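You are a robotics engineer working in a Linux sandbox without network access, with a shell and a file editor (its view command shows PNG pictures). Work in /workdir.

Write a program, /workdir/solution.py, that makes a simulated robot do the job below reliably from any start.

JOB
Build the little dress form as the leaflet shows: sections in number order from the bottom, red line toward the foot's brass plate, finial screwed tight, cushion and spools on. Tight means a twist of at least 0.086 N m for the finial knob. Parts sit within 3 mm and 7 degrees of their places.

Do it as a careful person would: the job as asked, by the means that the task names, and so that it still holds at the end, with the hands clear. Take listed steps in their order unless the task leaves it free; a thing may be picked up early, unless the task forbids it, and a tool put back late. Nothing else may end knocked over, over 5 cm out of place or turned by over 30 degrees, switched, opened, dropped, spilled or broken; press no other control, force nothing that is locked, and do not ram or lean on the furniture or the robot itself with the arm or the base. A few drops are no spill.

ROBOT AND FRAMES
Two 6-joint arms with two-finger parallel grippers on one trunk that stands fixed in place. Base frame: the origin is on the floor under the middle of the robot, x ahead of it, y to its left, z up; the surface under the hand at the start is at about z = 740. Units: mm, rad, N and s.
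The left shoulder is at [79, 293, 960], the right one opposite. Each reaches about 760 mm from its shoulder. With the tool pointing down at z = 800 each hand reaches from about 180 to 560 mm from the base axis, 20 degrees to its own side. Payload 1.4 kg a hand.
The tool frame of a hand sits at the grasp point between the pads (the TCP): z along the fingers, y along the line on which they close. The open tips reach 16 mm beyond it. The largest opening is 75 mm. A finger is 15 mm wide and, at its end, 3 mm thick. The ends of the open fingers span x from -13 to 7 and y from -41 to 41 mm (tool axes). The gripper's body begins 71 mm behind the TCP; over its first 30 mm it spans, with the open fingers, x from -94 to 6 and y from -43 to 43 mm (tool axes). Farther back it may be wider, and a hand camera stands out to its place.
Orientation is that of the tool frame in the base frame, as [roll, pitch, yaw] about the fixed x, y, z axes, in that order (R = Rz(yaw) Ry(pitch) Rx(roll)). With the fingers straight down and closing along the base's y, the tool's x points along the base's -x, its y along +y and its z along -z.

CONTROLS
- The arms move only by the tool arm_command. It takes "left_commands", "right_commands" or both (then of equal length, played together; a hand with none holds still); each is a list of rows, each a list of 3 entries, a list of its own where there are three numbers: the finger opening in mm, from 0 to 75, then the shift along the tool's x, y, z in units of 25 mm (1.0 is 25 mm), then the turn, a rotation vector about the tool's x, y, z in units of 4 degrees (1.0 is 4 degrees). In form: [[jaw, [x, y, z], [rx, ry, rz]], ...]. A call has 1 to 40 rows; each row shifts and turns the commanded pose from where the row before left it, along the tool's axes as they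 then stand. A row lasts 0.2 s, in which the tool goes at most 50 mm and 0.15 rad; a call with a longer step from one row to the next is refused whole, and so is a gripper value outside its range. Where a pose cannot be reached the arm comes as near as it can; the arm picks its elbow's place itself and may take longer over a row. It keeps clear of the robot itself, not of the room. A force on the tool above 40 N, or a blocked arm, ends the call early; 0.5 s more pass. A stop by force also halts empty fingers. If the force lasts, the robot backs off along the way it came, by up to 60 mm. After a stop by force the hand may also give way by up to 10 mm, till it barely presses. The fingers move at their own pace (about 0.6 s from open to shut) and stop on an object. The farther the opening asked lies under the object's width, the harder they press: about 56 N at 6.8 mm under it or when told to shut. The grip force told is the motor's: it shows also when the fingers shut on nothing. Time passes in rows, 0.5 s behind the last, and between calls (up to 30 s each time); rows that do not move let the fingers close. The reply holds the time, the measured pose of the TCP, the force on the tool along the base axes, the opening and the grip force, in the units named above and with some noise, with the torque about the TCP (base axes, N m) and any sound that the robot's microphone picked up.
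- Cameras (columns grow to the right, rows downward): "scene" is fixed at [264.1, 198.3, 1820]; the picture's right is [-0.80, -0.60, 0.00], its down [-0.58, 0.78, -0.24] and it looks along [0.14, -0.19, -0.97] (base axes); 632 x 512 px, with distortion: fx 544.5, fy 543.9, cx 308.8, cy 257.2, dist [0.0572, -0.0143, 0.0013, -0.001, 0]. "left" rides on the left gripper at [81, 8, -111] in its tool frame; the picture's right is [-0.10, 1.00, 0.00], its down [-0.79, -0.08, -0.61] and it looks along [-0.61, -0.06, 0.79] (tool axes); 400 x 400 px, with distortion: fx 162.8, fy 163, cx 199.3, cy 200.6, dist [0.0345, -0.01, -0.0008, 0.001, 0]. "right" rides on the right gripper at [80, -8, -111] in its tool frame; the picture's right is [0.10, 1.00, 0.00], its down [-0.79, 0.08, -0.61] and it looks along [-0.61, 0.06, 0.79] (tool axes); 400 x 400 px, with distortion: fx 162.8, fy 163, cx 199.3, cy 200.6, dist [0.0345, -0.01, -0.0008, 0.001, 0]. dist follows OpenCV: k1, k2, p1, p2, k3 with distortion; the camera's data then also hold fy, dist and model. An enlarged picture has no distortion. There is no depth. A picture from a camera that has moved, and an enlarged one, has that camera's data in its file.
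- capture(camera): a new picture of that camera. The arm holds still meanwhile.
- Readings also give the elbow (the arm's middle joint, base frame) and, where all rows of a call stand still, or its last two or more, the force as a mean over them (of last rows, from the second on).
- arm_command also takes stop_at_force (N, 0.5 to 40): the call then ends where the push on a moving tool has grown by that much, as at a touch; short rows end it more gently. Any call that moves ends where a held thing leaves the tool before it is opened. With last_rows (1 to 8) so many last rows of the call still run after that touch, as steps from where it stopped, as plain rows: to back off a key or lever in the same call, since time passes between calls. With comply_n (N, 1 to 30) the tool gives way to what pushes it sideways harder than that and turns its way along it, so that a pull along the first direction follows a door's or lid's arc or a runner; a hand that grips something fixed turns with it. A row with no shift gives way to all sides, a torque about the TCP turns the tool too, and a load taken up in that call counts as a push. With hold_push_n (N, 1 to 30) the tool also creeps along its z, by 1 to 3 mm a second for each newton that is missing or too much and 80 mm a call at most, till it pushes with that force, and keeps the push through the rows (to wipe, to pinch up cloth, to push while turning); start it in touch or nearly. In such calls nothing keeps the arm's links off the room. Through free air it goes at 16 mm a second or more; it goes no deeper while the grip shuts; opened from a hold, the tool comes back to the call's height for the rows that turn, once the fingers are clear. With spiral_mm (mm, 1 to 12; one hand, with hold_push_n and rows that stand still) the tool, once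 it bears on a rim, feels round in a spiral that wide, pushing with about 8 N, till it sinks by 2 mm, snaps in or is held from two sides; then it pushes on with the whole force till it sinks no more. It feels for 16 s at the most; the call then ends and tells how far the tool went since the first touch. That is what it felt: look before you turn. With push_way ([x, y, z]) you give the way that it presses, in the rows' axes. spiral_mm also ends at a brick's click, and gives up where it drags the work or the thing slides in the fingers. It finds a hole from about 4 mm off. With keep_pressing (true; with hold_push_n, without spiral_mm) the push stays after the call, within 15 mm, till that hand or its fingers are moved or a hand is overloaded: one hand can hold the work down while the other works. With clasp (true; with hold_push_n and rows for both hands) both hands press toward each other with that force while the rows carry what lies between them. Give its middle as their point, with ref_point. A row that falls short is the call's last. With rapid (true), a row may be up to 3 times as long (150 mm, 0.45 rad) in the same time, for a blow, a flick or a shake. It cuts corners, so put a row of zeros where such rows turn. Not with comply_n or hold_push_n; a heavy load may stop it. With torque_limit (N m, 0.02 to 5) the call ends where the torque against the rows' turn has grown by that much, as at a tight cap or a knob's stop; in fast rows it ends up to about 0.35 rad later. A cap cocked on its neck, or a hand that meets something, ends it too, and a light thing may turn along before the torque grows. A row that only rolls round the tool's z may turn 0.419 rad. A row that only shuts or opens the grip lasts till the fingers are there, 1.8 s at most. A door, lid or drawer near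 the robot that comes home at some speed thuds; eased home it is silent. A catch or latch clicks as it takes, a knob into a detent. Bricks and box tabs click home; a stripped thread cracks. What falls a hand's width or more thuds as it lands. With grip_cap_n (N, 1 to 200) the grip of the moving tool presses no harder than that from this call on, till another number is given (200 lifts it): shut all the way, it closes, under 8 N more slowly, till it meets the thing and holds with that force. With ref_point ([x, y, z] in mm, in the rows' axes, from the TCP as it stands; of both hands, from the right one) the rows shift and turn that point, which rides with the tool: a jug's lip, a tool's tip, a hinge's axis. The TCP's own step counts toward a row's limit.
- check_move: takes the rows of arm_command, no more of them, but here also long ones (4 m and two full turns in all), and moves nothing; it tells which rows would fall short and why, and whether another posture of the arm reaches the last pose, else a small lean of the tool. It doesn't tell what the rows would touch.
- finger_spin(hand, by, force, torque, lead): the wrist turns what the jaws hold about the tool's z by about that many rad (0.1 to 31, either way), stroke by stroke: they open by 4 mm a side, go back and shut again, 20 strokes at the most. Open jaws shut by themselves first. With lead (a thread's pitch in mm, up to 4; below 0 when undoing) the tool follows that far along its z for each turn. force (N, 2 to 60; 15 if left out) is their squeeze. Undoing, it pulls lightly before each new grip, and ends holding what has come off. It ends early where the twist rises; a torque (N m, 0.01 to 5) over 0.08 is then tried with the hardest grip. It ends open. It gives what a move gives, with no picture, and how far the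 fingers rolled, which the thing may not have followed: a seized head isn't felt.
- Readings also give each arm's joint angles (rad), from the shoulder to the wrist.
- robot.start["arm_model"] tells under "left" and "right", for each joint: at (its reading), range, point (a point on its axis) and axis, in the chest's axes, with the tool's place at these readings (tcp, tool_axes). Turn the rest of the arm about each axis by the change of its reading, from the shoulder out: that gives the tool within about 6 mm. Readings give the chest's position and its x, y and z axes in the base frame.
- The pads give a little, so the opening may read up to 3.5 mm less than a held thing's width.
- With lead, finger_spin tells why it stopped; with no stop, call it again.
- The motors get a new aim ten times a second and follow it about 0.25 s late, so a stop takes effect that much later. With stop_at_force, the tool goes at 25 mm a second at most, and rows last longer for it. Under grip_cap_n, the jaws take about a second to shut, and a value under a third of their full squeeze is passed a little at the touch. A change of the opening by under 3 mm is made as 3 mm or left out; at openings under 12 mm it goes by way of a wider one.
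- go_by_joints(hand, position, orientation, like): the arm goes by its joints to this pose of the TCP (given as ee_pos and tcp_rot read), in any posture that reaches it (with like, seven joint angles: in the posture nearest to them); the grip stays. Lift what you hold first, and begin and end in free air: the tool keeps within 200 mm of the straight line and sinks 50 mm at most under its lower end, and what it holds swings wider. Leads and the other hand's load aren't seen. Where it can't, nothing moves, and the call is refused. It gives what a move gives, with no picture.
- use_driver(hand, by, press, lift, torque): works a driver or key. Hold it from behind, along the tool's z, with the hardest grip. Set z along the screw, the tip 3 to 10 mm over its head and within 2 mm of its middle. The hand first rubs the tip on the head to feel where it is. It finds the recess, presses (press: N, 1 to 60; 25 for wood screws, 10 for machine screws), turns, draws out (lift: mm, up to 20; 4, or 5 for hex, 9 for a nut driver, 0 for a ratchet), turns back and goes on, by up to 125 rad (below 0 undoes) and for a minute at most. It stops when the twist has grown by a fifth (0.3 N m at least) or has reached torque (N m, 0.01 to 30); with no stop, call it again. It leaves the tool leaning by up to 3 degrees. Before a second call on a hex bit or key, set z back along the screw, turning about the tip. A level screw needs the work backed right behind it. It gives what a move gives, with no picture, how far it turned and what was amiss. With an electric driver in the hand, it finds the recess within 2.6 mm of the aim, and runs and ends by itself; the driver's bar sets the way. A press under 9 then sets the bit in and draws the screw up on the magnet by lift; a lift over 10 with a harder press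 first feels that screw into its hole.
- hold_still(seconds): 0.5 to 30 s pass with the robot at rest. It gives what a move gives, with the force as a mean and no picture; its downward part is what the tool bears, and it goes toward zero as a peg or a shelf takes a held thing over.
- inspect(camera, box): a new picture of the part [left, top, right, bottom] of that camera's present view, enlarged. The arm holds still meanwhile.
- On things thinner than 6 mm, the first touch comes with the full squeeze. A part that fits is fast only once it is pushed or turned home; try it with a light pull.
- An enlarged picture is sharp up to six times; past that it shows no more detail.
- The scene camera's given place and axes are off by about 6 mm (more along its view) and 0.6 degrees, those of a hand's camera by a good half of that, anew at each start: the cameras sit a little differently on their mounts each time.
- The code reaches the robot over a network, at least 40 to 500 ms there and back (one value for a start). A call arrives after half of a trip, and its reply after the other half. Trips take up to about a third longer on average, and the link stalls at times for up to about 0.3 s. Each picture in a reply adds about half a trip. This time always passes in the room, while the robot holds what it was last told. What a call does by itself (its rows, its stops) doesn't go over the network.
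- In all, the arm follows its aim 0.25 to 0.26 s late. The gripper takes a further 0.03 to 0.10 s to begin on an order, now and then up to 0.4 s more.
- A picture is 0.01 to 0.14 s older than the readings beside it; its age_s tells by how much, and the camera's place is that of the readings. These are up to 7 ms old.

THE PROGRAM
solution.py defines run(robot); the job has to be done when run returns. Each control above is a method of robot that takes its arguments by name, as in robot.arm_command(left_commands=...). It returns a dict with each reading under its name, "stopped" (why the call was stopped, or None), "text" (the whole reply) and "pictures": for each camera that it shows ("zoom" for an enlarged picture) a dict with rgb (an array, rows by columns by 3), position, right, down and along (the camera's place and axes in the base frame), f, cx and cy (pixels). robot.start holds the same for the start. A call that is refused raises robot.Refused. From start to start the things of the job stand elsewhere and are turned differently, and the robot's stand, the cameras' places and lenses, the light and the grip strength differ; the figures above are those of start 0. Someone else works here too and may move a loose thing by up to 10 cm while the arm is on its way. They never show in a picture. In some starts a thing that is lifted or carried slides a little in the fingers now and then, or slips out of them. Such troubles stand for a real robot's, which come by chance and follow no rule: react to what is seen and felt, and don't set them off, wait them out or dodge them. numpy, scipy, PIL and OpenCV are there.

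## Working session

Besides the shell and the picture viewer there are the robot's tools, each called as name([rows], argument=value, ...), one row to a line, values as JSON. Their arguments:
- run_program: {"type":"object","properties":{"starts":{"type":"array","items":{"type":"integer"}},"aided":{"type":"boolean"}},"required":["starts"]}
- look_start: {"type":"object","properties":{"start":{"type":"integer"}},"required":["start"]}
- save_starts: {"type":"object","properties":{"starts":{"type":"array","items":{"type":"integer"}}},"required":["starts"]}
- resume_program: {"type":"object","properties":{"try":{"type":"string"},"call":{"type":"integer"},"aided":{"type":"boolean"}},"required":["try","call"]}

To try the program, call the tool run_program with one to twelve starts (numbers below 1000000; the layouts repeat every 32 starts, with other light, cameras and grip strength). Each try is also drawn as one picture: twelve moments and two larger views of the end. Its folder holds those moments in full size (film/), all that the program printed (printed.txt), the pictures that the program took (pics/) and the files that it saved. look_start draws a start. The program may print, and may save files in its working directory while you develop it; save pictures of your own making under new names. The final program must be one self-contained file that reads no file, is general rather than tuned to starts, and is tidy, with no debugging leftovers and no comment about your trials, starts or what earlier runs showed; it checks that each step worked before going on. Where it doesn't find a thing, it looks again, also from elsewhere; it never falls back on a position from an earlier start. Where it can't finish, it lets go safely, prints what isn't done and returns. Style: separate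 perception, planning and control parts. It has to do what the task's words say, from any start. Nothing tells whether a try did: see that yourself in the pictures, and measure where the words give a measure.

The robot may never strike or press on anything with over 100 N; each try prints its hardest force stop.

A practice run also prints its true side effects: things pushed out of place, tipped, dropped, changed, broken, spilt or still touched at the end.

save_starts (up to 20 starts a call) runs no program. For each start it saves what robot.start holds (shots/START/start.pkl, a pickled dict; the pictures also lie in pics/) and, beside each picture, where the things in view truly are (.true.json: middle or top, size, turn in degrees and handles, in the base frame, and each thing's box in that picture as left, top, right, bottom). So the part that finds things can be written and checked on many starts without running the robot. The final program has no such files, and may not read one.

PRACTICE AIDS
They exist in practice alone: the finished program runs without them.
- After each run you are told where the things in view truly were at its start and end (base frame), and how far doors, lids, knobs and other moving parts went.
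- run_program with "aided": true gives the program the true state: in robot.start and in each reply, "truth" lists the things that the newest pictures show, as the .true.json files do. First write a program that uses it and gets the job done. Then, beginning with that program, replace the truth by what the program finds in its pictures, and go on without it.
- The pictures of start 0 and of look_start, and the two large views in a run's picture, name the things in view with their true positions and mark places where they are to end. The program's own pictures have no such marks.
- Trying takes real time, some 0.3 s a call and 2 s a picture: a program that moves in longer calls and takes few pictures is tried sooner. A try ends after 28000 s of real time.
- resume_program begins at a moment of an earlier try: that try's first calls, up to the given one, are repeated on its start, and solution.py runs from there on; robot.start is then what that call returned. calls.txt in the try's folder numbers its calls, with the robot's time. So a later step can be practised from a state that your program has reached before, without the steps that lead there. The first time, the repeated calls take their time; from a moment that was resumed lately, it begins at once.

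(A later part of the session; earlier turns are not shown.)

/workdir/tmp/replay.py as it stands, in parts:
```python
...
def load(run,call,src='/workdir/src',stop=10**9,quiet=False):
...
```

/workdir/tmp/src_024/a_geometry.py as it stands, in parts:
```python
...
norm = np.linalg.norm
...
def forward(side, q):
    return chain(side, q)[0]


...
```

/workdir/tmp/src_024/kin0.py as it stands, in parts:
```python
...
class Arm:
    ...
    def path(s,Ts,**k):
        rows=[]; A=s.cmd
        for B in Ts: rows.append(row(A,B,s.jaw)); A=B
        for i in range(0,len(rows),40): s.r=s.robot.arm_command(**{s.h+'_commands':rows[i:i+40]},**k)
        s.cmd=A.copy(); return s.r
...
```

```bash
cd /workdir; grep -v measure runs/024_start7/log.txt | awk '/c142 /{f=1} /c159 /{f=0} f' | cut -c1-150; grep -h "hoist" runs/024_start*/log.txt | cut -c1-100 | head -40; grep -h "plan foot" runs/024_start*/log.txt | cut -c1-100
```

```text
[c142 p91 t192] gripped foot gap 20.00 width 20.00 force [-0.7 -0.1 -0.4] moved [-0.7 -0.1  0.2] 
[c151 p94 t211] settle [1.2 0.6 2. ] 
[c155 p94 t217] down [-0.3  4.3 -0.3] [ 2.4 -2.2 -1.1] 
[c158 p95 t220] ===== place_foot foot 
[c158 p95 t220] plan foot True right 2.47 0.25 
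[c162 p97 t234] settle [-1.6  0.5 -4.2] 
[c163 p97 t238] settle [-0.8  0.   2.2] 
[c165 p98 t239] at [-1.6 -0.5 -3.5] 
[c166 p98 t244] settle [ 1.7  0.3 -0.2] 
[c167 p98 t245] gripped foot gap 20.00 width 20.00 force [1.4 0.1 1. ] moved [-0.8  0.4 -0.1] 
[c168 p98 t247] hoist 10.00 [ 1.6 -1.8  8.1] [  0.7  -0.1 -10.7] 
[c169 p98 t248] hoist 11.63 [-1.2 -0.3  2.1] [ -1.9   0.4 -11.4] 
[c170 p99 t248] lifted foot gap 20.00 force [ -1.9   0.4 -11.4] slid [-1.5  0.2  1.4  0.1 -0.   0.2] 
[c175 p101 t266] settle [-1.1 -2.3 -1.6] 
[c179 p101 t271] down [-0.1 -3.3 -0.9] [ 1.3  1.4 -2.3] 
[c182 p102 t274] ===== make_handy yellow spool 
[c182 p102 t274] plan yellow spool True right 1.84 0.38 
[c182 p102 t274] ===== make_handy section 6 
[c182 p102 t274] plan section 6 True left 3.06 0.48 
[c182 p102 t274] ===== make_handy section 5 
[c182 p102 t274] plan section 5 True right 2.76 0.38 
[c182 p102 t274] ===== make_handy hem board 
[c182 p102 t274] plan hem board True right 3.31 0.38 
[c182 p102 t274] ===== make_handy section 2 
[c182 p102 t274] plan section 2 True left 2.92 0.38 
[c182 p102 t274] ===== make_handy finial 
[c182 p102 t274] plan finial True right 3.50 0.68 
[c182 p102 t274] ===== make_handy pole 
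[c182 p102 t274] plan pole True left 1.17 0.38 
[c182 p102 t274] ===== make_handy section 7 
[c182 p102 t274] plan section 7 True right 3.62 0.48 
[c182 p102 t274] ===== make_handy section 1 
[c182 p102 t274] plan section 1 True None inf None 
[c182 p102 t274] plan section 1 False right 4.72 0.38 
[c186 p104 t291] settle [ 0.1  2.5 -0.5] 
[c187 p104 t295] settle [-1.3 -0.7 -0.2] 
[c189 p105 t297] at [-1.5 -0.6 -1.6] 
[c190 p105 t301] settle [ 1.  -0.6  1.9] 
[c191 p105 t305] settle [ 0.3  0.8 -1. ] 
[c192 p105 t307] gripped section 1 gap 57.50 width 57.98 force [-0.2  0.3 -0.8] moved [-1.6  0.1 -2.1] 
[c194 p106 t309] lifted section 1 gap 57.50 force [-2.4  1.3 -1.2] slid [-1.4 -0.3 -0.4 -0.3  0.1 -0.2] 
[c198 p108 t318] settle [ 0.3 -0.7  3.4] 
[c199 p108 t322] settle [-1.6  0.7 -1.8] 
[c200 p108 t324] down [ 0.1 -0.8 -0.1] [-1.8  1.2  1.1] 
[c203 p109 t327] ===== make_handy section 1 
[c203 p109 t327] plan section 1 True right 3.77 0.38 
[c203 p109 t327] ===== make_handy section 3 
[c203 p109 t327] plan section 3 True None inf None 
[c203 p109 t327] plan section 3 False right 6.21 0.38 
[c207 p111 t338] settle [1.2 0.4 3.6] 
[c208 p111 t342] settle [-1.7 -1.1 -3.1] 
[c210 p112 t343] at [ 1.  -0.7  0.3] 
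[c211 p112 t346] gripped section 3 gap 53.30 width 53.88 force [ 0.5 -0.2  0.9] moved [-0.3 -1.7  1.1] 
[c213 p113 t348] lifted section 3 gap 53.30 force [ 2.4  1.1 -0.7] slid [-1.2  0.1  0.8  0.7  0.3  0. ] 
[c217 p115 t355] settle [0.6 0.6 4.5] 
[c218 p115 t360] settle [-0.1 -1.2 -1.5] 
[c220 p115 t362] down [-2.2 -0.4 -0.9] [0.2 0.  3.7] 
[c223 p116 t366] ===== make_handy cushion 
[c223 p116 t366] plan cushion True left 3.69 0.38 
[c223 p116 t366] ===== make_handy section 3 
[c223 p116 t366] plan section 3 True right 5.47 0.10 
[c223 p116 t366] ===== make_handy section 4 
[c223 p116 t366] plan section 4 True None inf None 
[c223 p116 t366] plan section 4 False left 8.33 0.68 
[c228 p118 t388] settle [1.5 1.4 0.2] 
[c229 p118 t392] settle [1.1 2.1 0.7] 
[c231 p119 t393] at [ 0.8  0.8 -1. ] 
[c232 p119 t396] gripped section 4 gap 46.00 width 46.62 force [-3.   0.9  1.8] moved [-2.  -0.3 -1.5] 
[c234 p120 t397] lifted section 4 gap 46.00 force [ 1.7 -0.4  0.4] slid [ 2.2  0.  -0.6 -0.1 -0.7 -0.1] 
[c238 p122 t410] settle [-2.  -2.2  0.2] 
[c239 p122 t412] down [-0.6 -2.7 -0.2] [-0.3  1.1  2.9] 
[c242 p123 t415] ===== make_handy section 4 
[c242 p123 t415] plan section 4 True left 4.23 0.38 
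[c242 p123 t415] ===== make_handy neck 
[c242 p123 t415] plan neck True right 4.22 0.68 
[c242 p123 t415] ===== make_handy shoulder 
[c242 p123 t415] plan shoulder True right 2.93 0.92 
[c242 p123 t415] ===== make_handy blue spool 
[c242 p123 t415] plan blue spool True None inf None 
[c242 p123 t415] plan blue spool False right 7.24 0.97 
[c247 p125 t432] settle [-3.5 -4.1 -4.2] 
[c248 p125 t437] settle [ 1.1 -0.2  4.7] 
[c250 p126 t438] SETBACK the blue spool isn't between the fingers 
[c253 p127 t441] ===== make_handy blue spool 
[c253 p127 t441] plan blue spool True None inf None 
[c253 p127 t441] plan blue spool False right 7.29 0.97 
[c257 p129 t449] settle [-1.7  2.1 -5.1] 
[c258 p129 t454] settle [ 1.7 -2.2  8.3] 
[c260 p130 t456] at [-0.8 -0.  -3.3] 
[c261 p130 t460] settle [-2.3  0.9 -8.3] 
[c262 p130 t464] settle [0.3 1.6 3.2] 
[c263 p130 t467] gripped blue spool gap 27.60 width 29.10 force [ 3.  -1.   0.9] moved [-3.5  1.9 -3.5] 
[c265 p131 t468] lifted blue spool gap 27.60 force [ 2.  -0.9 -1.8] slid [-2.6 -0.2 -6.6 -0.1 -3.4 -0. ] 
[c269 p133 t478] settle [-0.4  0.3  0.6] 
[c270 p133 t480] down [-1.2  1.  -0.6] [ 0.  -0.2  0.3] 
[c273 p134 t483] ===== make_handy blue spool 
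[c273 p134 t483] plan blue spool True right 1.83 0.38 
[c273 p134 t483] ===== add blue spool 
[c273 p134 t483] plan blue spool True right 1.83 0.38 
[c277 p136 t497] settle [1.7 0.6 2.1] 
[c278 p136 t501] settle [-0.9 -0.1  0.9] 
[c280 p137 t502] at [-2.3  0.4 -5.6] 
[c281 p137 t507] settle [-1.3  0.5 -0.6] 
[c282 p137 t510] gripped blue spool gap 28.30 width 28.99 force [ 1.   0.  -0.2] moved [-2.7 -0.7 -0.1] 
[c284 p138 t511] lifted blue spool gap 28.30 force [-2.3  0.7 -1. ] slid [-0.   0.1  0.4  0.   0.1  0. ] 
[c289 p141 t523] align [-0.3  0.4 39.7 -0.1  0.2 -0. ] 
[c290 p141 t525] down 30.40 [ 2.7  0.8 33.6] force [-0.4 -0.7  3.1] 
[c290 p141 t525] CIRCLE 3.00 
[c291 p141 t530] down 29.13 [ 4.3  1.6 34.8] force [ 0.1 -0.4  1. ] 
[c291 p141 t530] CIRCLE 4.00 
[c292 p141 t534] down 30.31 [ 4.9  1.8 34.5] force [-0.5 -0.4  0.3] 
[c292 p141 t534] CIRCLE 5.00 
[c293 p141 t539] down 30.01 [ 5.5  1.5 36. ] force [ 0.7  0.7 -0.1] 
[c293 p141 t539] CIRCLE 6.00 
[c295 p142 t543] seated [ 4.9  1.  36.7 -0.  -0.7 -0. ] 
[c298 p143 t550] align [ 1.8 -0.4 41.  -0.1  0.2  0. ] 
[c300 p144 t554] align [ 0.4 -1.7 40.7 -0.  -0.1 -0. ] 
[c302 p145 t558] align [-0.2 -0.5 41.1 -0.2 -0.1  0. ] 
[c303 p145 t560] down 30.40 [ 2.3  0.  33.9] force [-0.9 -1.   1.6] 
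[c303 p145 t560] CIRCLE 3.00 
[c304 p145 t564] down 29.43 [ 4.1  0.3 34.9] force [-0.8 -0.4  0. ] 
[c304 p145 t564] CIRCLE 4.00 
[c305 p145 t569] down 30.42 [ 3.5  1.6 34.4] force [ 0.4  0.1 -0.2] 
[c305 p145 t569] CIRCLE 5.00 
[c306 p145 t574] down 29.91 [ 3.5  1.  34.8] force [-0.5 -0.1  0.6] 
[c306 p145 t574] CIRCLE 6.00 
[c308 p146 t578] seated [ 4.   4.5 35.9  0.4 -0.8  0. ] 
[c311 p147 t584] align [ 1.1 -0.2 40.3 -0.1 -0.1  0. ] 
[c312 p147 t586] down 30.40 [ 3.9 -0.4 34.2] force [-1.2 -2.7  1.7] 
[c312 p147 t586] CIRCLE 3.00 
[c313 p147 t590] down 29.74 [ 3.9  0.4 34.8] force [-0.4  0.1  1.1] 
[c313 p147 t590] CIRCLE 4.00 
[c314 p147 t595] down 30.33 [ 3.6  0.7 36. ] force [-1.8 -1.2  0.8] 
[c314 p147 t595] CIRCLE 5.00 
[c315 p147 t600] down 31.51 [ 4.   1.9 37. ] force [-0.4  0.1  1.3] 
[c315 p147 t600] CIRCLE 6.00 
[c317 p148 t604] seated [ 3.1  2.2 36.9  0.3 -0.6  0. ] 
[c318 p148 t606] SETBACK the blue spool won't go on 
[c325 p151 t619] settle [-2.1 -1.4  1.6] 
[c327 p151 t622] down [-2.5 -1.3 -0.2] [0.4 0.2 2.3] 
[c330 p152 t625] ===== add blue spool 
[c330 p152 t625] plan blue spool True right 1.79 0.38 
[c334 p154 t636] settle [-2.2 -1.5 -0.1] 
[c335 p154 t640] settle [ 0.8 -2.7  1.1] 
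[c337 p155 t641] at [-3.7  0.4 -4.6] 
[c338 p155 t645] settle [-1.9  1.2 -2.1] 
[c339 p155 t649] settle [-0.6 -0.  -0.7] 
[c340 p155 t652] gripped blue spool gap 27.80 width 28.85 force [-1.7 -0.1 -0.6] moved [ 0.4  0.3 -0.4] 
[c342 p156 t653] lifted blue spool gap 27.80 force [-0.3  0.3 -1.1] slid [ 0.1  0.2  0.5  0.1 -0.1 -0. ] 
[c347 p159 t664] align [ 3.7  0.4 42.5 -0.5 -0.5  0. ] 
[c349 p160 t668] align [-1.2  1.  37.3  0.   0.4  0. ] 
[c351 p161 t673] align [ 1.7  0.2 41.6 -0.  -0.   0. ] 
[c353 p162 t677] align [ 0.  -0.1 38.8  0.  -0.  -0. ] 
[c354 p162 t678] down 30.40 [ 1.2 -0.4 32.8] force [-0.1  0.1 -0.1] 
[c355 p162 t680] down 25.40 [ 0.7  1.2 31.8] force [-1.  -0.3  3.8] 
[c355 p162 t680] CIRCLE 3.00 
[c356 p162 t684] down 27.29 [ 0.6 -0.8 32.1] force [0.5 0.  1.9] 
[c356 p162 t684] CIRCLE 4.00 
[c357 p162 t689] down 27.57 [ 1.  -0.6 30.7] force [ 0.  -0.3 -0.1] 
[c358 p162 t690] down 22.57 [-0.6 -0.8 22.9] force [-0.3 -0.4  0.7] 
[c359 p162 t692] down 13.57 [ 0.9 -0.1 14.8] force [ 0.7 -0.5  0.3] 
[c360 p162 t693] down 4.57 [ 0.2 -1.1  6. ] force [ 0.1 -0.6  1.4] 
[c361 p162 t694] down -3.00 [ 0.4 -0.3  0.2] force [-0.2 -0.2  5.2] 
[c362 p163 t694] seated [ 0.3 -0.7 -0.2  0.2  0.3 -0. ] 
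[c365 p164 t697] left [ 0.2 -0.8  0.   0.1  0.1 -0. ] 
[c365 p164 t697] ===== add cushion 
[c365 p164 t697] plan cushion True left 3.69 0.38 
[c370 p166 t716] settle [-1.4  0.1 -1. ] 
[c372 p167 t718] at [-0.7 -0.5 -1.6] 
[c373 p167 t722] settle [ 0.9 -1.6 -0.1] 
[c374 p167 t724] gripped cushion gap 56.40 width 57.80 force [-0.7  0.9  0. ] moved [ 0.2 -0.1 -0.4] 
[c376 p168 t726] lifted cushion gap 56.40 force [ 0.5  0.2 -1.2] slid [-0.3  0.3 -0.6 -0.2 -0.2  0. ] 
[c381 p171 t736] align [-2.5  1.7 25.1  0.2 -0.3 -0. ] 
[c383 p172 t740] align [-1.3  1.4 25.   0.2 -0.1 -0. ] 
[c385 p173 t744] align [-0.8  0.6 26.3  0.   0.1  0. ] 
[c386 p173 t746] down 16.00 [ 0.5 -0.2 16.5] force [0.3 0.7 1.4] 
[c387 p173 t747] down 11.00 [ 1.4 -1.1 11.3] force [0.3 0.  0.8] 
[c388 p173 t748] down 2.00 [ 0.7 -0.9  1.9] force [0.4 0.4 0.7] 
[c389 p173 t750] down -3.00 [ 1.   0.  -1.7] force [0.4 0.  3.5] 
[c390 p174 t750] seated [ 0.9 -0.4 -1.  -0.5 -0.1  0. ] 
[c393 p175 t753] left [ 0.2  1.1  0.1  0.4  0.4 -0. ] 
[c393 p175 t753] ===== add yellow spool 
[c393 p175 t753] plan yellow spool True right 1.84 0.38 
[c398 p177 t769] settle [-2.8 -1.4 -0.1] 
[c399 p177 t773] settle [-1.  -0.8 -0.4] 
[c401 p178 t774] at [-2.1  0.2 -0.5] 
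[c402 p178 t777] gripped yellow spool gap 28.30 width 28.99 force [0.4 0.  1. ] moved [-0.6  0.2  1.5] 
[c404 p179 t779] lifted yellow spool gap 28.30 force [ 0.2 -0.9 -0.6] slid [ 0.9 -0.4  1.9 -0.3 -0.3  0. ] 
[c409 p182 t789] align [ 2.8 -0.3 41.7 -0.5 -0.   0. ] 
[c411 p183 t793] align [ 0.4 -0.3 39.5  0.2  0.2  0. ] 
[c412 p183 t795] down 30.40 [ 2.6 -0.9 34.3] force [-1.1 -1.1  4.5] 
[c412 p183 t795] CIRCLE 3.00 
[c413 p183 t799] down 29.80 [ 1.5 -2.8 34.4] force [ 0.  -0.1  2.6] 
[c413 p183 t799] CIRCLE 4.00 
[c414 p183 t804] down 29.92 [ 2.9 -1.1 34.5] force [-0.3 -0.2  2.1] 
[c414 p183 t804] CIRCLE 5.00 
[c415 p183 t809] down 29.96 [ 2.6 -1.3 34.3] force [-0.8 -0.2  1.6] 
[c415 p183 t809] CIRCLE 6.00 
[c417 p184 t813] seated [ 2.5 -1.9 34.5 -0.4 -0.7  0. ] 
[c420 p185 t819] align [ 1.3  0.6 40.5 -0.2 -0.  -0. ] 
[c422 p186 t823] align [-0.7  0.5 39.8  0.1  0.4  0. ] 
[c423 p186 t825] down 30.40 [ 1.9 -1.3 34. ] force [-0.5 -1.   4.8] 
[c423 p186 t825] CIRCLE 3.00 
[c424 p186 t830] down 29.50 [ 2.  -1.8 34.8] force [-0.7  0.   2.5] 
[c424 p186 t830] CIRCLE 4.00 
[c425 p186 t834] down 30.32 [ 2.7 -0.8 34.5] force [-1.1  0.3  2.1] 
[c425 p186 t834] CIRCLE 5.00 
[c426 p186 t839] down 30.00 [ 3.  -0.7 34.8] force [-1.2 -0.3  1.7] 
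[c426 p186 t839] CIRCLE 6.00 
[c428 p187 t843] seated [ 1.7 -2.3 34.7 -0.4 -0.4 -0. ] 
[c431 p188 t849] align [ 0.9  1.6 40.  -0.2  0.1 -0. ] 
[c433 p189 t853] align [-0.   1.1 40.9 -0.  -0.   0. ] 
[c434 p189 t855] down 30.40 [ 3.2 -0.2 34.3] force [-0.7 -1.3  4.3] 
[c434 p189 t855] CIRCLE 3.00 
[c435 p189 t860] down 29.80 [ 3.2 -1.  34.6] force [-0.1 -1.1  1.5] 
[c435 p189 t860] CIRCLE 4.00 
[c436 p189 t864] down 30.14 [ 3.4 -1.6 34.7] force [-1.3 -0.2  0.9] 
[c436 p189 t864] CIRCLE 5.00 
[c437 p189 t869] down 30.23 [ 3.8 -1.6 35. ] force [-1.8  0.   1.3] 
[c437 p189 t869] CIRCLE 6.00 
[c439 p190 t873] seated [ 2.9 -2.1 34.7 -0.1 -0.4 -0. ] 
[c440 p190 t875] SETBACK the yellow spool won't go on 
[c447 p193 t888] settle [-2.5 -2.5  0.1] 
[c448 p193 t890] down [-2.3 -1.1  0.1] [0.4 0.9 3.6] 
[c451 p194 t893] ===== add yellow spool 
[c451 p194 t893] plan yellow spool True right 1.78 0.38 
[c455 p196 t904] settle [-2.5 -2.5  0.5] 
[c456 p196 t908] settle [-1.7  0.  -1. ] 
[c458 p197 t909] at [-1.7 -0.2 -0.1] 
[c459 p197 t912] gripped yellow spool gap 28.10 width 28.86 force [ 0.  -0.1  1.5] moved [-1.2 -0.9  0.7] 
[c461 p198 t914] lifted yellow spool gap 28.10 force [ 0.2  0.3 -0.9] slid [ 0.3 -0.3  1.  -0.  -0.   0. ] 
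[c466 p201 t924] align [ 3.2 -1.6 39.4 -0.4  0.1 -0. ] 
[c468 p202 t928] align [ 1.1  0.2 40.1 -0.1  0.   0. ] 
[c470 p203 t932] align [-0.1 -2.6 42.6 -0.4 -0.2 -0. ] 
[c472 p204 t936] align [ 0.6 -0.7 41.1  0.  -0.   0. ] 
[c473 p204 t938] down 30.40 [ 0.7  2.5 29.1] force [-1.8 -0.8  0.4] 
[c474 p204 t940] down 24.11 [-0.3  0.4 23.5] force [ 0.3  1.5 -0.1] 
[c475 p204 t941] down 14.53 [-0.4 -0.1 12.9] force [0.  0.1 1.3] 
[c476 p204 t942] down 3.95 [0.  0.8 3.8] force [0.1 0.5 0.3] 
[c477 p204 t944] down -3.00 [-0.3  0.1  0.2] force [-1.4 -1.6  4.1] 
[c478 p205 t944] seated [-0.2  0.3  0.5  0.7  0.4 -0. ] 
[c481 p206 t948] left [-0.5  0.5  0.7  0.3  0.3 -0. ] 
[c481 p206 t948] ===== add pole 
[c481 p206 t948] plan pole True left 1.16 0.38 
[c486 p208 t961] settle [ 0.2 -0.2 -0.8] 
[c488 p209 t963] at [ 0.9 -0.  -1.8] 
[c489 p209 t967] settle [ 0.1 -0.2 -0.4] 
[c490 p209 t968] gripped pole gap 10.90 width 11.40 force [ 0.4 -0.3 -0.3] moved [ 0.1 -0.2 -0.3] 
[c492 p210 t970] lifted pole gap 10.90 force [ 0.3 -0.7 -0.3] slid [ 0.4  0.1  0.4 -0.1 -0.2  0.7] 
[c497 p213 t981] align [-3.6 -1.4 24.   0.3  0.3 -0.5] 
[c499 p214 t985] align [-0.7 -2.  22.4  0.1 -0.  -0.4] 
[c501 p215 t989] align [ 1.3  0.4 25.4  0.2 -0.  -0.4] 
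[c503 p216 t993] align [ 0.3 -0.8 23.2  0.   0.1 -0.2] 
[c504 p216 t995] down 14.00 [-0.2  1.2 16.1] force [-0.4 -0.8  3.1] 
[c505 p216 t996] down 9.00 [ 1.3  0.5 16.1] force [ 1.  -0.3  3.9] 
[c505 p216 t996] CIRCLE 3.00 
[c506 p216 t1001] down 11.62 [ 0.1  0.7 15.8] force [-1.   0.5  0.5] 
[c506 p216 t1001] CIRCLE 4.00 
[c507 p216 t1005] down 11.29 [-0.2  0.5 13.7] force [-0.3 -0.4  0. ] 
[c508 p216 t1007] down 6.29 [-1.6  1.7  7. ] force [1.1 0.  1.3] 
[c509 p216 t1008] down -2.71 [ 0.2 -0.2 -0.4] force [0.5 0.  5.4] 
[c510 p217 t1008] seated [ 0.4 -0.3 -0.   0.4  0.  -0.2] 
[c513 p218 t1011] left [ 0.6 -0.4 -0.2  0.3 -0.5  0.2] 
[c513 p218 t1011] ===== add hem board 
[c513 p218 t1011] plan hem board True right 3.33 0.38 
[c518 p220 t1027] settle [-3.8 -3.2 -0.5] 
[c519 p220 t1031] settle [0.2 0.2 1.6] 
[c521 p221 t1032] at [-2.1 -1.3 -0.5] 
[c522 p221 t1037] settle [-3.5 -0.  -0.1] 
[c523 p221 t1041] settle [1.4 0.5 0.2] 
[c524 p221 t1043] gripped hem board gap 55.40 width 56.00 force [0.4 0.2 0.2] moved [0.1 0.1 0.1] 
[c526 p222 t1045] lifted hem board gap 55.40 force [-0.2  0.4 -1.5] slid [-0.9 -0.1 -0.1  0.   0.1 -0.3] 
[c532 p225 t1060] align [-1.5  0.6 15.9  0.1 -0.3  0.3] 
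< truncated lines 274-547 >
[c944 p387 t1869] TRUTH -89 -2 -95 -96 -98 -99 -100 -101 -102 -103 -104 105 63 rel 167 [[349, 6, 763], [348, 6, 1022], [349, 6, 1053]] 
[c944 p387 t1869] knob [ 0.8 -1.7 -0.2] 
[c947 p388 t1875] twist 16.60 height 2.04 [-0.6 -2.1 -0.2] 0.04 
[c947 p388 t1875] TRUTH -89 -2 -95 -97 -98 -99 -100 -101 -103 -104 -105 104 -35 rel 70 [[349, 6, 763], [349, 6, 1022], [350, 6, 1053]] 
[c950 p389 t1881] twist 15.36 height 1.86 [-2.1 -0.7 -1.3] -0.04 
[c950 p389 t1881] TRUTH -89 -2 -95 -97 -98 -99 -100 -101 -102 -103 -104 105 -34 rel 70 [[349, 6, 763], [348, 6, 1022], [349, 6, 1053]] 
[c950 p389 t1881] knob [ 0.5 -1.5 -0. ] 
[c953 p390 t1888] twist 16.60 height 1.60 [-0.9 -2.7  0.3] 0.01 
[c953 p390 t1888] TRUTH -89 -2 -95 -97 -98 -99 -100 -101 -103 -104 -105 104 -131 rel -26 [[349, 6, 763], [349, 7, 1022], [350, 6, 1053]] 
[c956 p391 t1894] twist 15.69 height 1.76 [1.2 0.5 1.1] -0.03 
[c956 p391 t1894] TRUTH -89 -2 -95 -97 -98 -99 -100 -101 -102 -103 -105 104 -131 rel -26 [[349, 6, 763], [348, 6, 1022], [349, 6, 1053]] 
[c956 p391 t1894] knob [ 0.6 -2.   0.2] 
[c959 p392 t1900] twist 16.63 height 1.41 [-1.5 -2.5  0.1] 0.04 
[c959 p392 t1900] TRUTH -89 -2 -95 -97 -98 -99 -100 -101 -103 -104 -105 104 132 rel -123 [[349, 6, 763], [350, 7, 1022], [351, 6, 1052]] 
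[c962 p393 t1906] twist 15.48 height 1.28 [-2.9 -1.  -2.7] -0.01 
[c962 p393 t1906] TRUTH -89 -2 -95 -96 -98 -99 -100 -101 -102 -103 -104 105 133 rel -123 [[349, 6, 763], [348, 6, 1022], [349, 6, 1052]] 
[c962 p393 t1906] knob [-0.7 -3.  -0.3] 
[c964 p394 t1910] twist 15.38 height 1.42 [0.4 0.  1. ] -0.01 
[c964 p394 t1910] TRUTH -89 -2 -95 -96 -98 -99 -100 -101 -102 -103 -104 105 133 rel -123 [[349, 6, 763], [348, 6, 1022], [349, 6, 1052]] 
[c964 p394 t1910] knob [-1.1  0.5  0. ] 
[c967 p395 t1916] twist 16.53 height 1.05 [-0.4 -0.2  0.1] 0.06 
[c967 p395 t1916] TRUTH -89 -2 -95 -97 -98 -99 -100 -101 -103 -104 -105 104 36 rel 141 [[349, 6, 763], [350, 7, 1022], [351, 7, 1052]] 
[c970 p396 t1922] twist 15.14 height 0.84 [-1.7 -0.9 -1.1] 0.00 
[c970 p396 t1922] TRUTH -89 -2 -95 -96 -98 -99 -100 -101 -102 -103 -104 105 36 rel 140 [[349, 6, 763], [348, 7, 1022], [349, 6, 1052]] 
[c970 p396 t1922] knob [-0.2 -3.1  0.7] 
[c972 p397 t1926] twist 15.29 height 0.99 [-0.2  0.4  0.4] -0.02 
[c972 p397 t1926] TRUTH -89 -2 -95 -96 -98 -99 -100 -101 -102 -103 -104 105 36 rel 140 [[349, 6, 763], [348, 7, 1022], [349, 6, 1052]] 
[c972 p397 t1926] knob [-1.6 -0.1 -1.9] 
[c974 p398 t1930] twist 15.34 height 1.05 [ 0.   0.1 -0.5] 0.01 
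[c974 p398 t1930] TRUTH -89 -2 -95 -96 -98 -99 -100 -101 -102 -103 -104 105 36 rel 140 [[349, 6, 763], [348, 7, 1022], [349, 6, 1052]] 
[c974 p398 t1930] knob [-0.9  0.   0.7] 
[c977 p399 t1937] twist 16.62 height 0.69 [-0.4  0.1  0.4] 0.09 
[c977 p399 t1937] TRUTH -89 -2 -95 -97 -98 -99 -100 -101 -103 -104 -105 104 -61 rel 44 [[349, 6, 763], [349, 7, 1022], [350, 7, 1052]] 
[c980 p400 t1943] twist 15.53 height 0.70 [0.5 0.4 0.7] -0.04 
[c980 p400 t1943] TRUTH -89 -2 -95 -97 -98 -99 -100 -101 -102 -104 -105 104 -61 rel 44 [[349, 6, 763], [348, 7, 1022], [349, 7, 1052]] 
[c980 p400 t1943] knob [ 0.6 -1.9  1. ] 
[c982 p401 t1947] twist 15.59 height 0.75 [-3.  -1.3 -1.6] -0.01 
[c982 p401 t1947] TRUTH -89 -2 -95 -97 -98 -99 -100 -101 -102 -104 -105 104 -61 rel 44 [[349, 6, 763], [348, 7, 1022], [349, 7, 1052]] 
[c982 p401 t1947] knob [-0.9  0.1  0.8] 
[c985 p402 t1951] twist 15.70 height 0.67 [2.5 1.7 1.4] 0.01 
[c985 p402 t1951] TRUTH -89 -2 -95 -97 -98 -99 -100 -101 -103 -104 -105 104 -86 rel 19 [[349, 6, 763], [350, 7, 1022], [351, 6, 1052]] 
[c987 p403 t1953] twist 15.98 height 0.51 [ 0.2 -0.3  0.3] 0.06 
[c987 p403 t1953] TRUTH -89 -2 -96 -97 -98 -99 -100 -101 -103 -104 -105 104 -112 rel -7 [[349, 6, 763], [349, 7, 1022], [350, 7, 1052]] 
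[c989 p404 t1955] twist 16.70 height 0.19 [-1.5 -2.8 -0.5] 0.04 
[c989 p404 t1955] TRUTH -89 -2 -96 -97 -98 -99 -100 -101 -103 -104 -105 104 -138 rel -33 [[349, 6, 763], [349, 7, 1022], [349, 6, 1052]] 
[c991 p405 t1957] twist 16.70 height 0.28 [-1.3 -0.8 -0.2] 0.05 
[c991 p405 t1957] TRUTH -89 -2 -96 -97 -98 -99 -100 -101 -103 -104 -105 104 -158 rel -53 [[349, 6, 763], [349, 7, 1022], [350, 6, 1052]] 
[c994 p406 t1963] twist 15.49 height 0.49 [-3.8 -0.9 -2.8] -0.04 
[c994 p406 t1963] TRUTH -89 -2 -95 -97 -98 -99 -100 -101 -102 -104 -105 104 -157 rel -52 [[349, 6, 763], [348, 7, 1022], [349, 7, 1052]] 
[c994 p406 t1963] knob [ 0.6 -1.1  1.1] 
[c997 p407 t1966] twist 15.95 height 0.31 [2.1 1.9 1.5] 0.09 
[c997 p407 t1966] TRUTH -89 -2 -95 -97 -98 -99 -100 -101 -103 -104 -105 104 177 rel -78 [[349, 6, 763], [349, 7, 1022], [350, 7, 1052]] 
[c999 p408 t1969] twist 16.01 height 0.26 [1.  1.1 0.8] 0.02 
[c999 p408 t1969] TRUTH -89 -2 -96 -97 -98 -99 -100 -101 -103 -104 -105 104 151 rel -104 [[349, 6, 763], [349, 7, 1022], [350, 7, 1052]] 
[c1001 p409 t1971] twist 16.73 height -0.04 [-2.2 -1.4  0.6] 0.00 
[c1001 p409 t1971] TRUTH -89 -2 -96 -97 -98 -99 -100 -101 -103 -104 -105 104 125 rel -130 [[349, 6, 763], [349, 7, 1022], [350, 7, 1051]] 
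[c1003 p410 t1973] twist 16.77 height -0.00 [-1.3 -1.5 -0.4] 0.03 
[c1003 p410 t1973] TRUTH -89 -2 -96 -97 -98 -99 -100 -101 -103 -104 -105 104 105 rel -150 [[349, 6, 763], [348, 7, 1022], [349, 7, 1051]] 
[c1006 p411 t1979] twist 15.75 height 0.11 [-2.5 -0.9 -2.3] -0.09 
[c1006 p411 t1979] TRUTH -89 -2 -96 -97 -98 -99 -100 -101 -103 -104 -105 104 106 rel -149 [[349, 6, 763], [348, 7, 1022], [349, 7, 1051]] 
[c1006 p411 t1979] knob [ 0.6 -1.6  1.1] 
[c1009 p412 t1982] twist 15.67 height 0.14 [2.1 1.3 2.3] 0.05 
[c1009 p412 t1982] TRUTH -89 -2 -95 -97 -98 -99 -100 -101 -103 -104 -105 104 94 rel -161 [[349, 6, 763], [350, 6, 1022], [351, 6, 1051]] 
[c1011 p413 t1984] twist 15.73 height 0.12 [1.6 1.7 1.9] 0.06 
[c1011 p413 t1984] TRUTH -89 -2 -95 -97 -98 -99 -100 -101 -103 -104 -105 104 83 rel -172 [[349, 6, 763], [349, 7, 1022], [350, 7, 1051]] 
[c1013 p414 t1986] twist 16.69 height 0.05 [1.7 1.5 1.6] 0.07 
[c1013 p414 t1986] TRUTH -89 -2 -95 -97 -98 -99 -100 -101 -103 -104 -105 104 72 rel 177 [[349, 6, 763], [348, 7, 1022], [349, 7, 1052]] 
[c1015 p415 t1987] twist 16.16 height -0.07 [1.  1.4 0.7] 0.05 
[c1015 p415 t1987] TRUTH -89 -2 -96 -97 -98 -99 -100 -101 -103 -104 -105 104 60 rel 165 [[349, 6, 763], [349, 7, 1022], [350, 7, 1051]] 
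[c1017 p416 t1989] twist 15.97 height -0.03 [-0.4 -0.8 -0.8] 0.04 
[c1017 p416 t1989] TRUTH -89 -2 -96 -97 -98 -99 -100 -101 -103 -104 -105 104 48 rel 153 [[349, 6, 763], [348, 7, 1022], [349, 7, 1052]] 
[c1019 p417 t1991] twist 16.76 height -0.26 [-2.1 -3.   0.5] 0.07 
[c1019 p417 t1991] TRUTH -89 -2 -96 -97 -98 -99 -100 -101 -103 -104 -105 104 37 rel 142 [[349, 6, 763], [349, 8, 1022], [350, 7, 1051]] 
[c1021 p418 t1993] twist 18.48 height -0.28 [-1.1 -1.6 -0.3] 0.06 
[c1021 p418 t1993] TRUTH -89 -2 -96 -97 -99 -100 -101 -103 -104 -105 -107 102 26 rel 133 [[349, 6, 763], [349, 8, 1022], [350, 8, 1051]] 
[c1023 p419 t1994] twist 21.02 height -0.27 [-0.7 -1.6 -0.3] 0.11 
[c1023 p419 t1994] TRUTH -89 -3 -97 -98 -100 -101 -103 -105 -106 -108 -109 99 19 rel 128 [[349, 6, 763], [348, 8, 1022], [349, 8, 1051]] 
[c1025 p420 t1996] twist 23.73 height -0.11 [-1.  -2.1 -0.6] 0.12 
[c1025 p420 t1996] TRUTH -89 -3 -98 -100 -101 -103 -105 -107 -109 -110 -112 97 13 rel 125 [[349, 6, 763], [349, 8, 1022], [350, 8, 1051]] 
[c1027 p421 t1997] twist 25.41 height -0.19 [-0.6 -2.1 -0.3] 0.13 
[c1027 p421 t1997] TRUTH -89 -3 -99 -100 -102 -104 -106 -108 -110 -112 -114 95 9 rel 123 [[349, 6, 763], [349, 9, 1022], [350, 8, 1051]] 
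[c1027 p421 t1997] LOADED 25.41 0.13 0.04 False 
[c1029 p422 t1999] twist 16.40 height -0.18 [0.  1.8 0.9] -0.04 
[c1029 p422 t1999] TRUTH -89 -2 -95 -97 -98 -99 -100 -101 -103 -104 -105 104 18 rel 123 [[349, 6, 763], [349, 8, 1022], [350, 8, 1051]] 
[c1032 p423 t2004] twist 15.69 height -0.13 [-2.3 -1.7 -2.2] -0.04 
[c1032 p423 t2004] TRUTH -89 -2 -95 -97 -98 -99 -100 -101 -102 -104 -105 104 18 rel 123 [[349, 6, 763], [348, 7, 1022], [349, 7, 1051]] 
[c1032 p423 t2004] knob [-1.1 -0.4  0.2] 
[c1035 p424 t2007] twist 25.27 height -0.08 [2.4 1.8 1.4] 0.13 
[c1035 p424 t2007] TRUTH -89 -4 -99 -101 -102 -104 -106 -108 -110 -112 -114 94 7 rel 121 [[349, 6, 763], [350, 7, 1022], [352, 7, 1051]] 
[c1037 p425 t2009] twist 27.69 height -0.10 [2.2 1.5 0.3] 0.17 
[c1037 p425 t2009] TRUTH -89 -4 -100 -102 -104 -106 -108 -110 -112 -115 -117 92 1 rel 118 [[349, 6, 763], [349, 7, 1022], [350, 7, 1052]] 
[c1039 p426 t2011] twist 30.56 height -0.18 [1.6 1.2 0.6] 0.20 
[c1039 p426 t2011] TRUTH -89 -5 -102 -104 -106 -108 -110 -113 -115 -117 -120 89 -6 rel 114 [[349, 6, 763], [349, 8, 1022], [350, 7, 1052]] 
[c1039 p426 t2011] LOADED 30.56 0.20 0.04 True 
[c1041 p427 t2012] twist 16.52 height -0.15 [-3.3 -2.1  0.6] 0.01 
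[c1041 p427 t2012] TRUTH -89 -3 -96 -97 -98 -100 -101 -102 -103 -105 -106 103 8 rel 114 [[349, 6, 763], [350, 8, 1022], [351, 7, 1051]] 
[c1043 p428 t2014] twist 15.61 height -0.13 [-2.2 -0.3 -1.8] -0.01 
[c1043 p428 t2014] TRUTH -89 -2 -95 -97 -98 -99 -100 -101 -103 -104 -105 104 9 rel 114 [[349, 6, 763], [348, 8, 1022], [349, 7, 1051]] 
[c1044 p428 t2016] ===== finish finial 
[c1046 p429 t2019] twist 15.97 height -0.33 [1.1 1.1 2. ] 0.02 
[c1046 p429 t2019] TRUTH -89 -2 -95 -97 -98 -99 -100 -101 -103 -104 -105 104 9 rel 114 [[349, 6, 763], [348, 8, 1022], [349, 7, 1051]] 
[c1048 p430 t2021] twist 15.88 height -0.32 [1.6 0.6 1.5] 0.07 
[c1048 p430 t2021] TRUTH -89 -2 -95 -97 -98 -99 -100 -101 -103 -104 -105 104 9 rel 114 [[349, 6, 763], [348, 8, 1022], [349, 7, 1051]] 
[c1048 p430 t2021] knob [-0.6  0.7 -2.4] 
[c1050 p431 t2025] twist 15.92 height -0.40 [0.5 0.7 0.1] -0.01 
[c1050 p431 t2025] TRUTH -89 -2 -95 -97 -98 -99 -100 -101 -103 -104 -105 104 9 rel 114 [[349, 6, 763], [348, 8, 1022], [349, 7, 1051]] 
[c1050 p431 t2025] knob [ 0.3 -0.9 -1.5] 
[c1052 p432 t2030] twist 15.97 height -0.43 [ 0.7 -0.1  0.7] 0.02 
[c1052 p432 t2030] TRUTH -89 -2 -95 -97 -98 -99 -100 -101 -103 -104 -105 104 9 rel 114 [[349, 6, 763], [348, 8, 1022], [349, 7, 1051]] 
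[c1052 p432 t2030] knob [ 0.3  0.8 -0.5] 
[c1054 p433 t2031] twist 16.05 height -0.39 [ 0.1 -0.8 -0.1] -0.04 
[c1054 p433 t2031] TRUTH -89 -2 -95 -97 -98 -99 -100 -101 -102 -104 -105 104 9 rel 114 [[349, 6, 763], [349, 8, 1022], [350, 7, 1051]] 
[c1056 p434 t2034] twist -12.94 height -0.06 [-3.7 -1.7 -0.7] -0.04 
[c1056 p434 t2034] TRUTH -89 3 -84 -84 -84 -83 -82 -80 -79 -78 -76 132 37 rel 113 [[349, 6, 763], [349, 7, 1022], [350, 7, 1051]] 
[c1058 p435 t2036] twist 10.08 height -0.16 [0.7 0.7 3. ] 0.06 
[c1058 p435 t2036] TRUTH -89 0 -93 -93 -93 -93 -94 -95 -97 -98 -99 110 15 rel 114 [[349, 6, 763], [350, 7, 1022], [351, 7, 1051]] 
[c1060 p436 t2038] twist -7.41 height -0.17 [-1.3 -0.5  0.2] -0.06 
[c1060 p436 t2038] TRUTH -89 1 -87 -86 -86 -86 -86 -85 -84 -83 -82 127 32 rel 114 [[349, 6, 763], [349, 7, 1022], [350, 7, 1051]] 
[c1062 p437 t2040] twist 5.22 height -0.28 [1.  1.2 1.6] 0.00 
[c1062 p437 t2040] TRUTH -89 1 -89 -89 -89 -89 -90 -91 -92 -93 -94 114 20 rel 114 [[349, 6, 763], [350, 6, 1022], [351, 6, 1051]] 
[c1064 p438 t2041] twist -2.94 height -0.52 [-0.9 -1.6 -0.3] -0.03 
[c1064 p438 t2041] TRUTH -89 1 -88 -88 -88 -88 -89 -89 -88 -87 -86 123 28 rel 114 [[349, 6, 763], [349, 8, 1022], [350, 8, 1051]] 
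[c1066 p439 t2042] twist 1.73 height -0.41 [2.  1.7 1.1] 0.00 
[c1066 p439 t2042] TRUTH -89 1 -89 -89 -89 -89 -89 -89 -89 -89 -90 118 23 rel 113 [[349, 6, 763], [350, 7, 1022], [351, 7, 1051]] 
[c1068 p440 t2044] twist -0.18 height -0.22 [-1.5 -0.3  0.2] -0.04 
[c1068 p440 t2044] TRUTH -89 1 -89 -89 -89 -89 -89 -89 -89 -89 -89 120 25 rel 114 [[349, 6, 763], [348, 7, 1022], [349, 7, 1051]] 
[c1072 p441 t2050] review foot [0. 0. 0. 0. 0. 0.] 
[c1072 p441 t2050] review blue spool [  0.6   0.9   0.2   0.2  -0.  148.8] 
[c1072 p441 t2050] review cushion [-0.6  0.5  0.   0.2  0.4 73.4] 
[c1072 p441 t2050] review yellow spool [  -0.2    0.4   -0.2   -0.1    0.2 -178.1] 
[c1072 p441 t2050] review pole [0.3 0.  0.9 0.1 0.  0.5] 
[c1073 p442 t2050] review hem board [ 0.2 -0.   0.2 -0.4  0.  -0.1] 
[c1073 p442 t2050] review section 1 [-0.1  0.3  0.2 -0.   0.2 -0. ] 
[c1073 p442 t2050] review section 2 [ 0.4 -0.1  0.1 -0.2  0.  -0.1] 
[c1073 p442 t2050] review section 3 [ 0.6 -0.1  0.2 -0.1  0.2  0. ] 
[c1073 p442 t2050] review section 4 [ 0.   0.1  0.2 -0.   0.1 -0.4] 
[c1073 p442 t2050] review section 5 [-0.1 -0.2  0.2 -0.1  0.2 -1.1] 
[c1073 p442 t2050] review section 6 [ 0.6 -0.9  0.2 -0.1  0.2 -3.1] 
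[c1073 p442 t2050] review section 7 [ 0.1 -0.5 -0.1  0.1  0.1 -0.5] 
[c1073 p442 t2050] review shoulder [ 0.1 -0.6 -0.5 -0.   0.  -0.1] 
[c1073 p442 t2050] review neck [ -0.5   1.   -0.6   0.3  -0.1 134.4] 
[c1073 p442 t2050] review finial [ 0.  -0.5 -0.7  0.1  0.2 61.5] 
[c1074 p442 t2055] END ['finial'] True True 
[c1074 p442 t2055] cpu 96.48 
[c145 p78 t248] hoist 10.00 [ 6.1  0.1 14.5] [-3.6 -1.5 -9.8] 
[c146 p78 t250] hoist 12.90 [-2.7 -3.2 -0.6] [  1.3   0.8 -11.5] 
[c127 p75 t192] hoist 10.00 [0.7 1.3 8.5] [  0.7  -0.3 -11.2] 
[c128 p75 t193] hoist 11.70 [-3.8 -1.   0.6] [  3.1  -0.1 -12.1] 
[c269 p161 t398] hoist 10.00 [0.5 0.7 9.4] [  0.    0.  -11.1] 
[c270 p161 t398] hoist 11.87 [-2.6 -0.4  1.9] [  3.5   1.4 -11. ] 
[c125 p71 t200] hoist 10.00 [ 7.2 -3.4 12.4] [ -0.7  -0.1 -10.9] 
[c126 p71 t201] hoist 12.48 [-1.5 -2.4 -0.6] [  4.4  -2.2 -11. ] 
[c119 p67 t206] hoist 10.00 [ 5.1 -1.4 10.4] [  0.   -0.5 -10.9] 
[c120 p67 t207] hoist 12.08 [1.4 2.2 2. ] [  3.6  -2.1 -13. ] 
[c132 p78 t191] hoist 10.00 [5.3 2.9 6.9] [ -1.   -1.3 -11.4] 
[c133 p78 t192] hoist 11.38 [0.9 1.2 2.7] [  2.4   0.2 -10.8] 
[c149 p83 t228] hoist 10.00 [ 4.8  2.6 10.3] [  1.5   1.2 -11.3] 
[c150 p83 t229] hoist 12.06 [-3.   2.1 -0.5] [  3.8   1.9 -11.3] 
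[c134 p79 t218] hoist 10.00 [1.9 0.9 8. ] [ -0.5  -0.3 -11.5] 
[c135 p79 t219] hoist 11.60 [-2.5  0.1  0.8] [  2.4   1.6 -11. ] 
[c118 p67 t205] hoist 10.00 [ 4.8 -1.5  9.2] [ -0.1  -0.1 -11.4] 
[c119 p67 t206] hoist 11.83 [-0.5 -1.3  1.5] [  0.5   0.8 -11.6] 
[c168 p98 t247] hoist 10.00 [ 1.6 -1.8  8.1] [  0.7  -0.1 -10.7] 
[c169 p98 t248] hoist 11.63 [-1.2 -0.3  2.1] [ -1.9   0.4 -11.4] 
[c163 p87 t289] hoist 10.00 [ 4.2  4.7 12.5] [  0.6   1.  -11.2] 
[c164 p87 t291] hoist 12.50 [-2.6  0.4 -0.8] [  2.5   1.2 -10.3] 
[c145 p75 t306] hoist 10.00 [ 3.2  2.4 14.1] [  0.    0.1 -11.3] 
[c146 p75 t308] hoist 12.82 [-3.  -3.4  0.1] [ -0.8  -0.9 -11.1] 
[c134 p75 t219] plan foot True right 1.47 0.48 
[c118 p72 t173] plan foot True right 1.26 0.38 
[c257 p158 t365] plan foot True right 1.75 0.38 
[c114 p68 t172] plan foot True left 1.22 0.38 
[c109 p64 t180] plan foot True left 1.26 0.38 
[c123 p75 t174] plan foot True right 1.51 0.38 
[c137 p80 t196] plan foot True right 1.37 0.38 
[c123 p76 t188] plan foot True right 1.23 0.38 
[c108 p64 t179] plan foot True left 1.25 0.38 
[c133 p88 t172] plan foot True right 9.65 0.58 
[c158 p95 t220] plan foot True right 2.47 0.25 
[c154 p84 t269] plan foot True right 1.21 0.38 
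[c136 p72 t283] plan foot True right 1.49 0.48 
```

```bash
cd /workdir; python3 - <<'E'
import pickle,numpy as np,sys
sys.path.insert(0,'src')
from a_geometry import *
np.set_printoptions(precision=0,suppress=True,linewidth=200)
L=pickle.load(open('/workdir/runs/024_start7/log.pkl','rb'))
for i in range(142,156):
    n,k,r=L[i]
    if 'right_force' in r:
        rows=k.get('right_commands',[])
        print(i,n,len(rows),'steps',np.cumsum([np.linalg.norm(w[1])*25 for w in rows])[-1:] if rows else k.get('position'),r['right_ee_pos'],r['right_force'],(r['stopped'] or '')[:40])
print(np.cumsum([np.linalg.norm(w[1])*25 for w in L[143][1]['right_commands']]))
D=pickle.load(open('/workdir/tmp/lags.pkl','rb'))
for st,S in D.items():
    e=max(S,key=lambda e:np.linalg.norm((forward(e['s'],e['A'][-1])-e['T'])[:3,3])); print(st,e['i'],np.linalg.norm((forward(e['s'],e['A'][-1])-e['T'])[:3,3]).round(),np.hypot(e['T'][0,3]-60,300-abs(e['T'][1,3])).round(),end=' | ')
E
```

```text
142 arm_command 3 steps [0.] [653.9, -199.5, 774.3] [-0.7, -0.1, -0.4] 
143 arm_command 11 steps [110.] [647.2, -200.0, 777.5] [0.2, 1.1, -2.8] stopped in row 11 (right hand): the arm 
144 arm_command 3 steps [0.] [647.2, -200.0, 777.4] [-0.3, -0.3, -2.0] 
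145 arm_command 6 steps [56.] [627.1, -204.7, 788.8] [-6.9, -1.2, -8.6] 
147 arm_command 29 steps [522.] [458.2, -578.7, 790.1] [0.3, -0.7, -7.7] 
148 go_by_joints 0 steps [499.6324502659834, -573.1293407966723, 830.5470703508163] [475.5, -569.7, 782.5] [1.2, -1.4, -10.0] 
151 arm_command 19 steps [101.] [482.6, -566.9, 789.0] [0.2, -1.1, -10.4] 
152 arm_command 5 steps [21.] [484.4, -569.5, 781.1] [-1.2, 0.0, -7.0] 
153 arm_command 2 steps [3.] [485.5, -567.4, 780.4] [-3.9, 2.0, -8.0] 
154 arm_command 3 steps [6.] [484.9, -568.8, 780.6] [1.0, -2.8, -4.7] 
155 arm_command 7 steps [32.] [483.8, -570.2, 779.3] [2.4, -2.2, -1.1] 
[  6.  17.  28.  39.  50.  61.  72.  83.  94. 104. 110.]
1 146 93.0 568.0 | 10 127 59.0 446.0 | 11 269 78.0 546.0 | 13 125 72.0 497.0 | 2 120 74.0 506.0 | 3 132 50.0 439.0 | 4 149 66.0 497.0 | 5 135 69.0 475.0 | 6 119 67.0 488.0 | 7 169 57.0 503.0 | 8 163 73.0 473.0 | 9 146 94.0 525.0 | 
```

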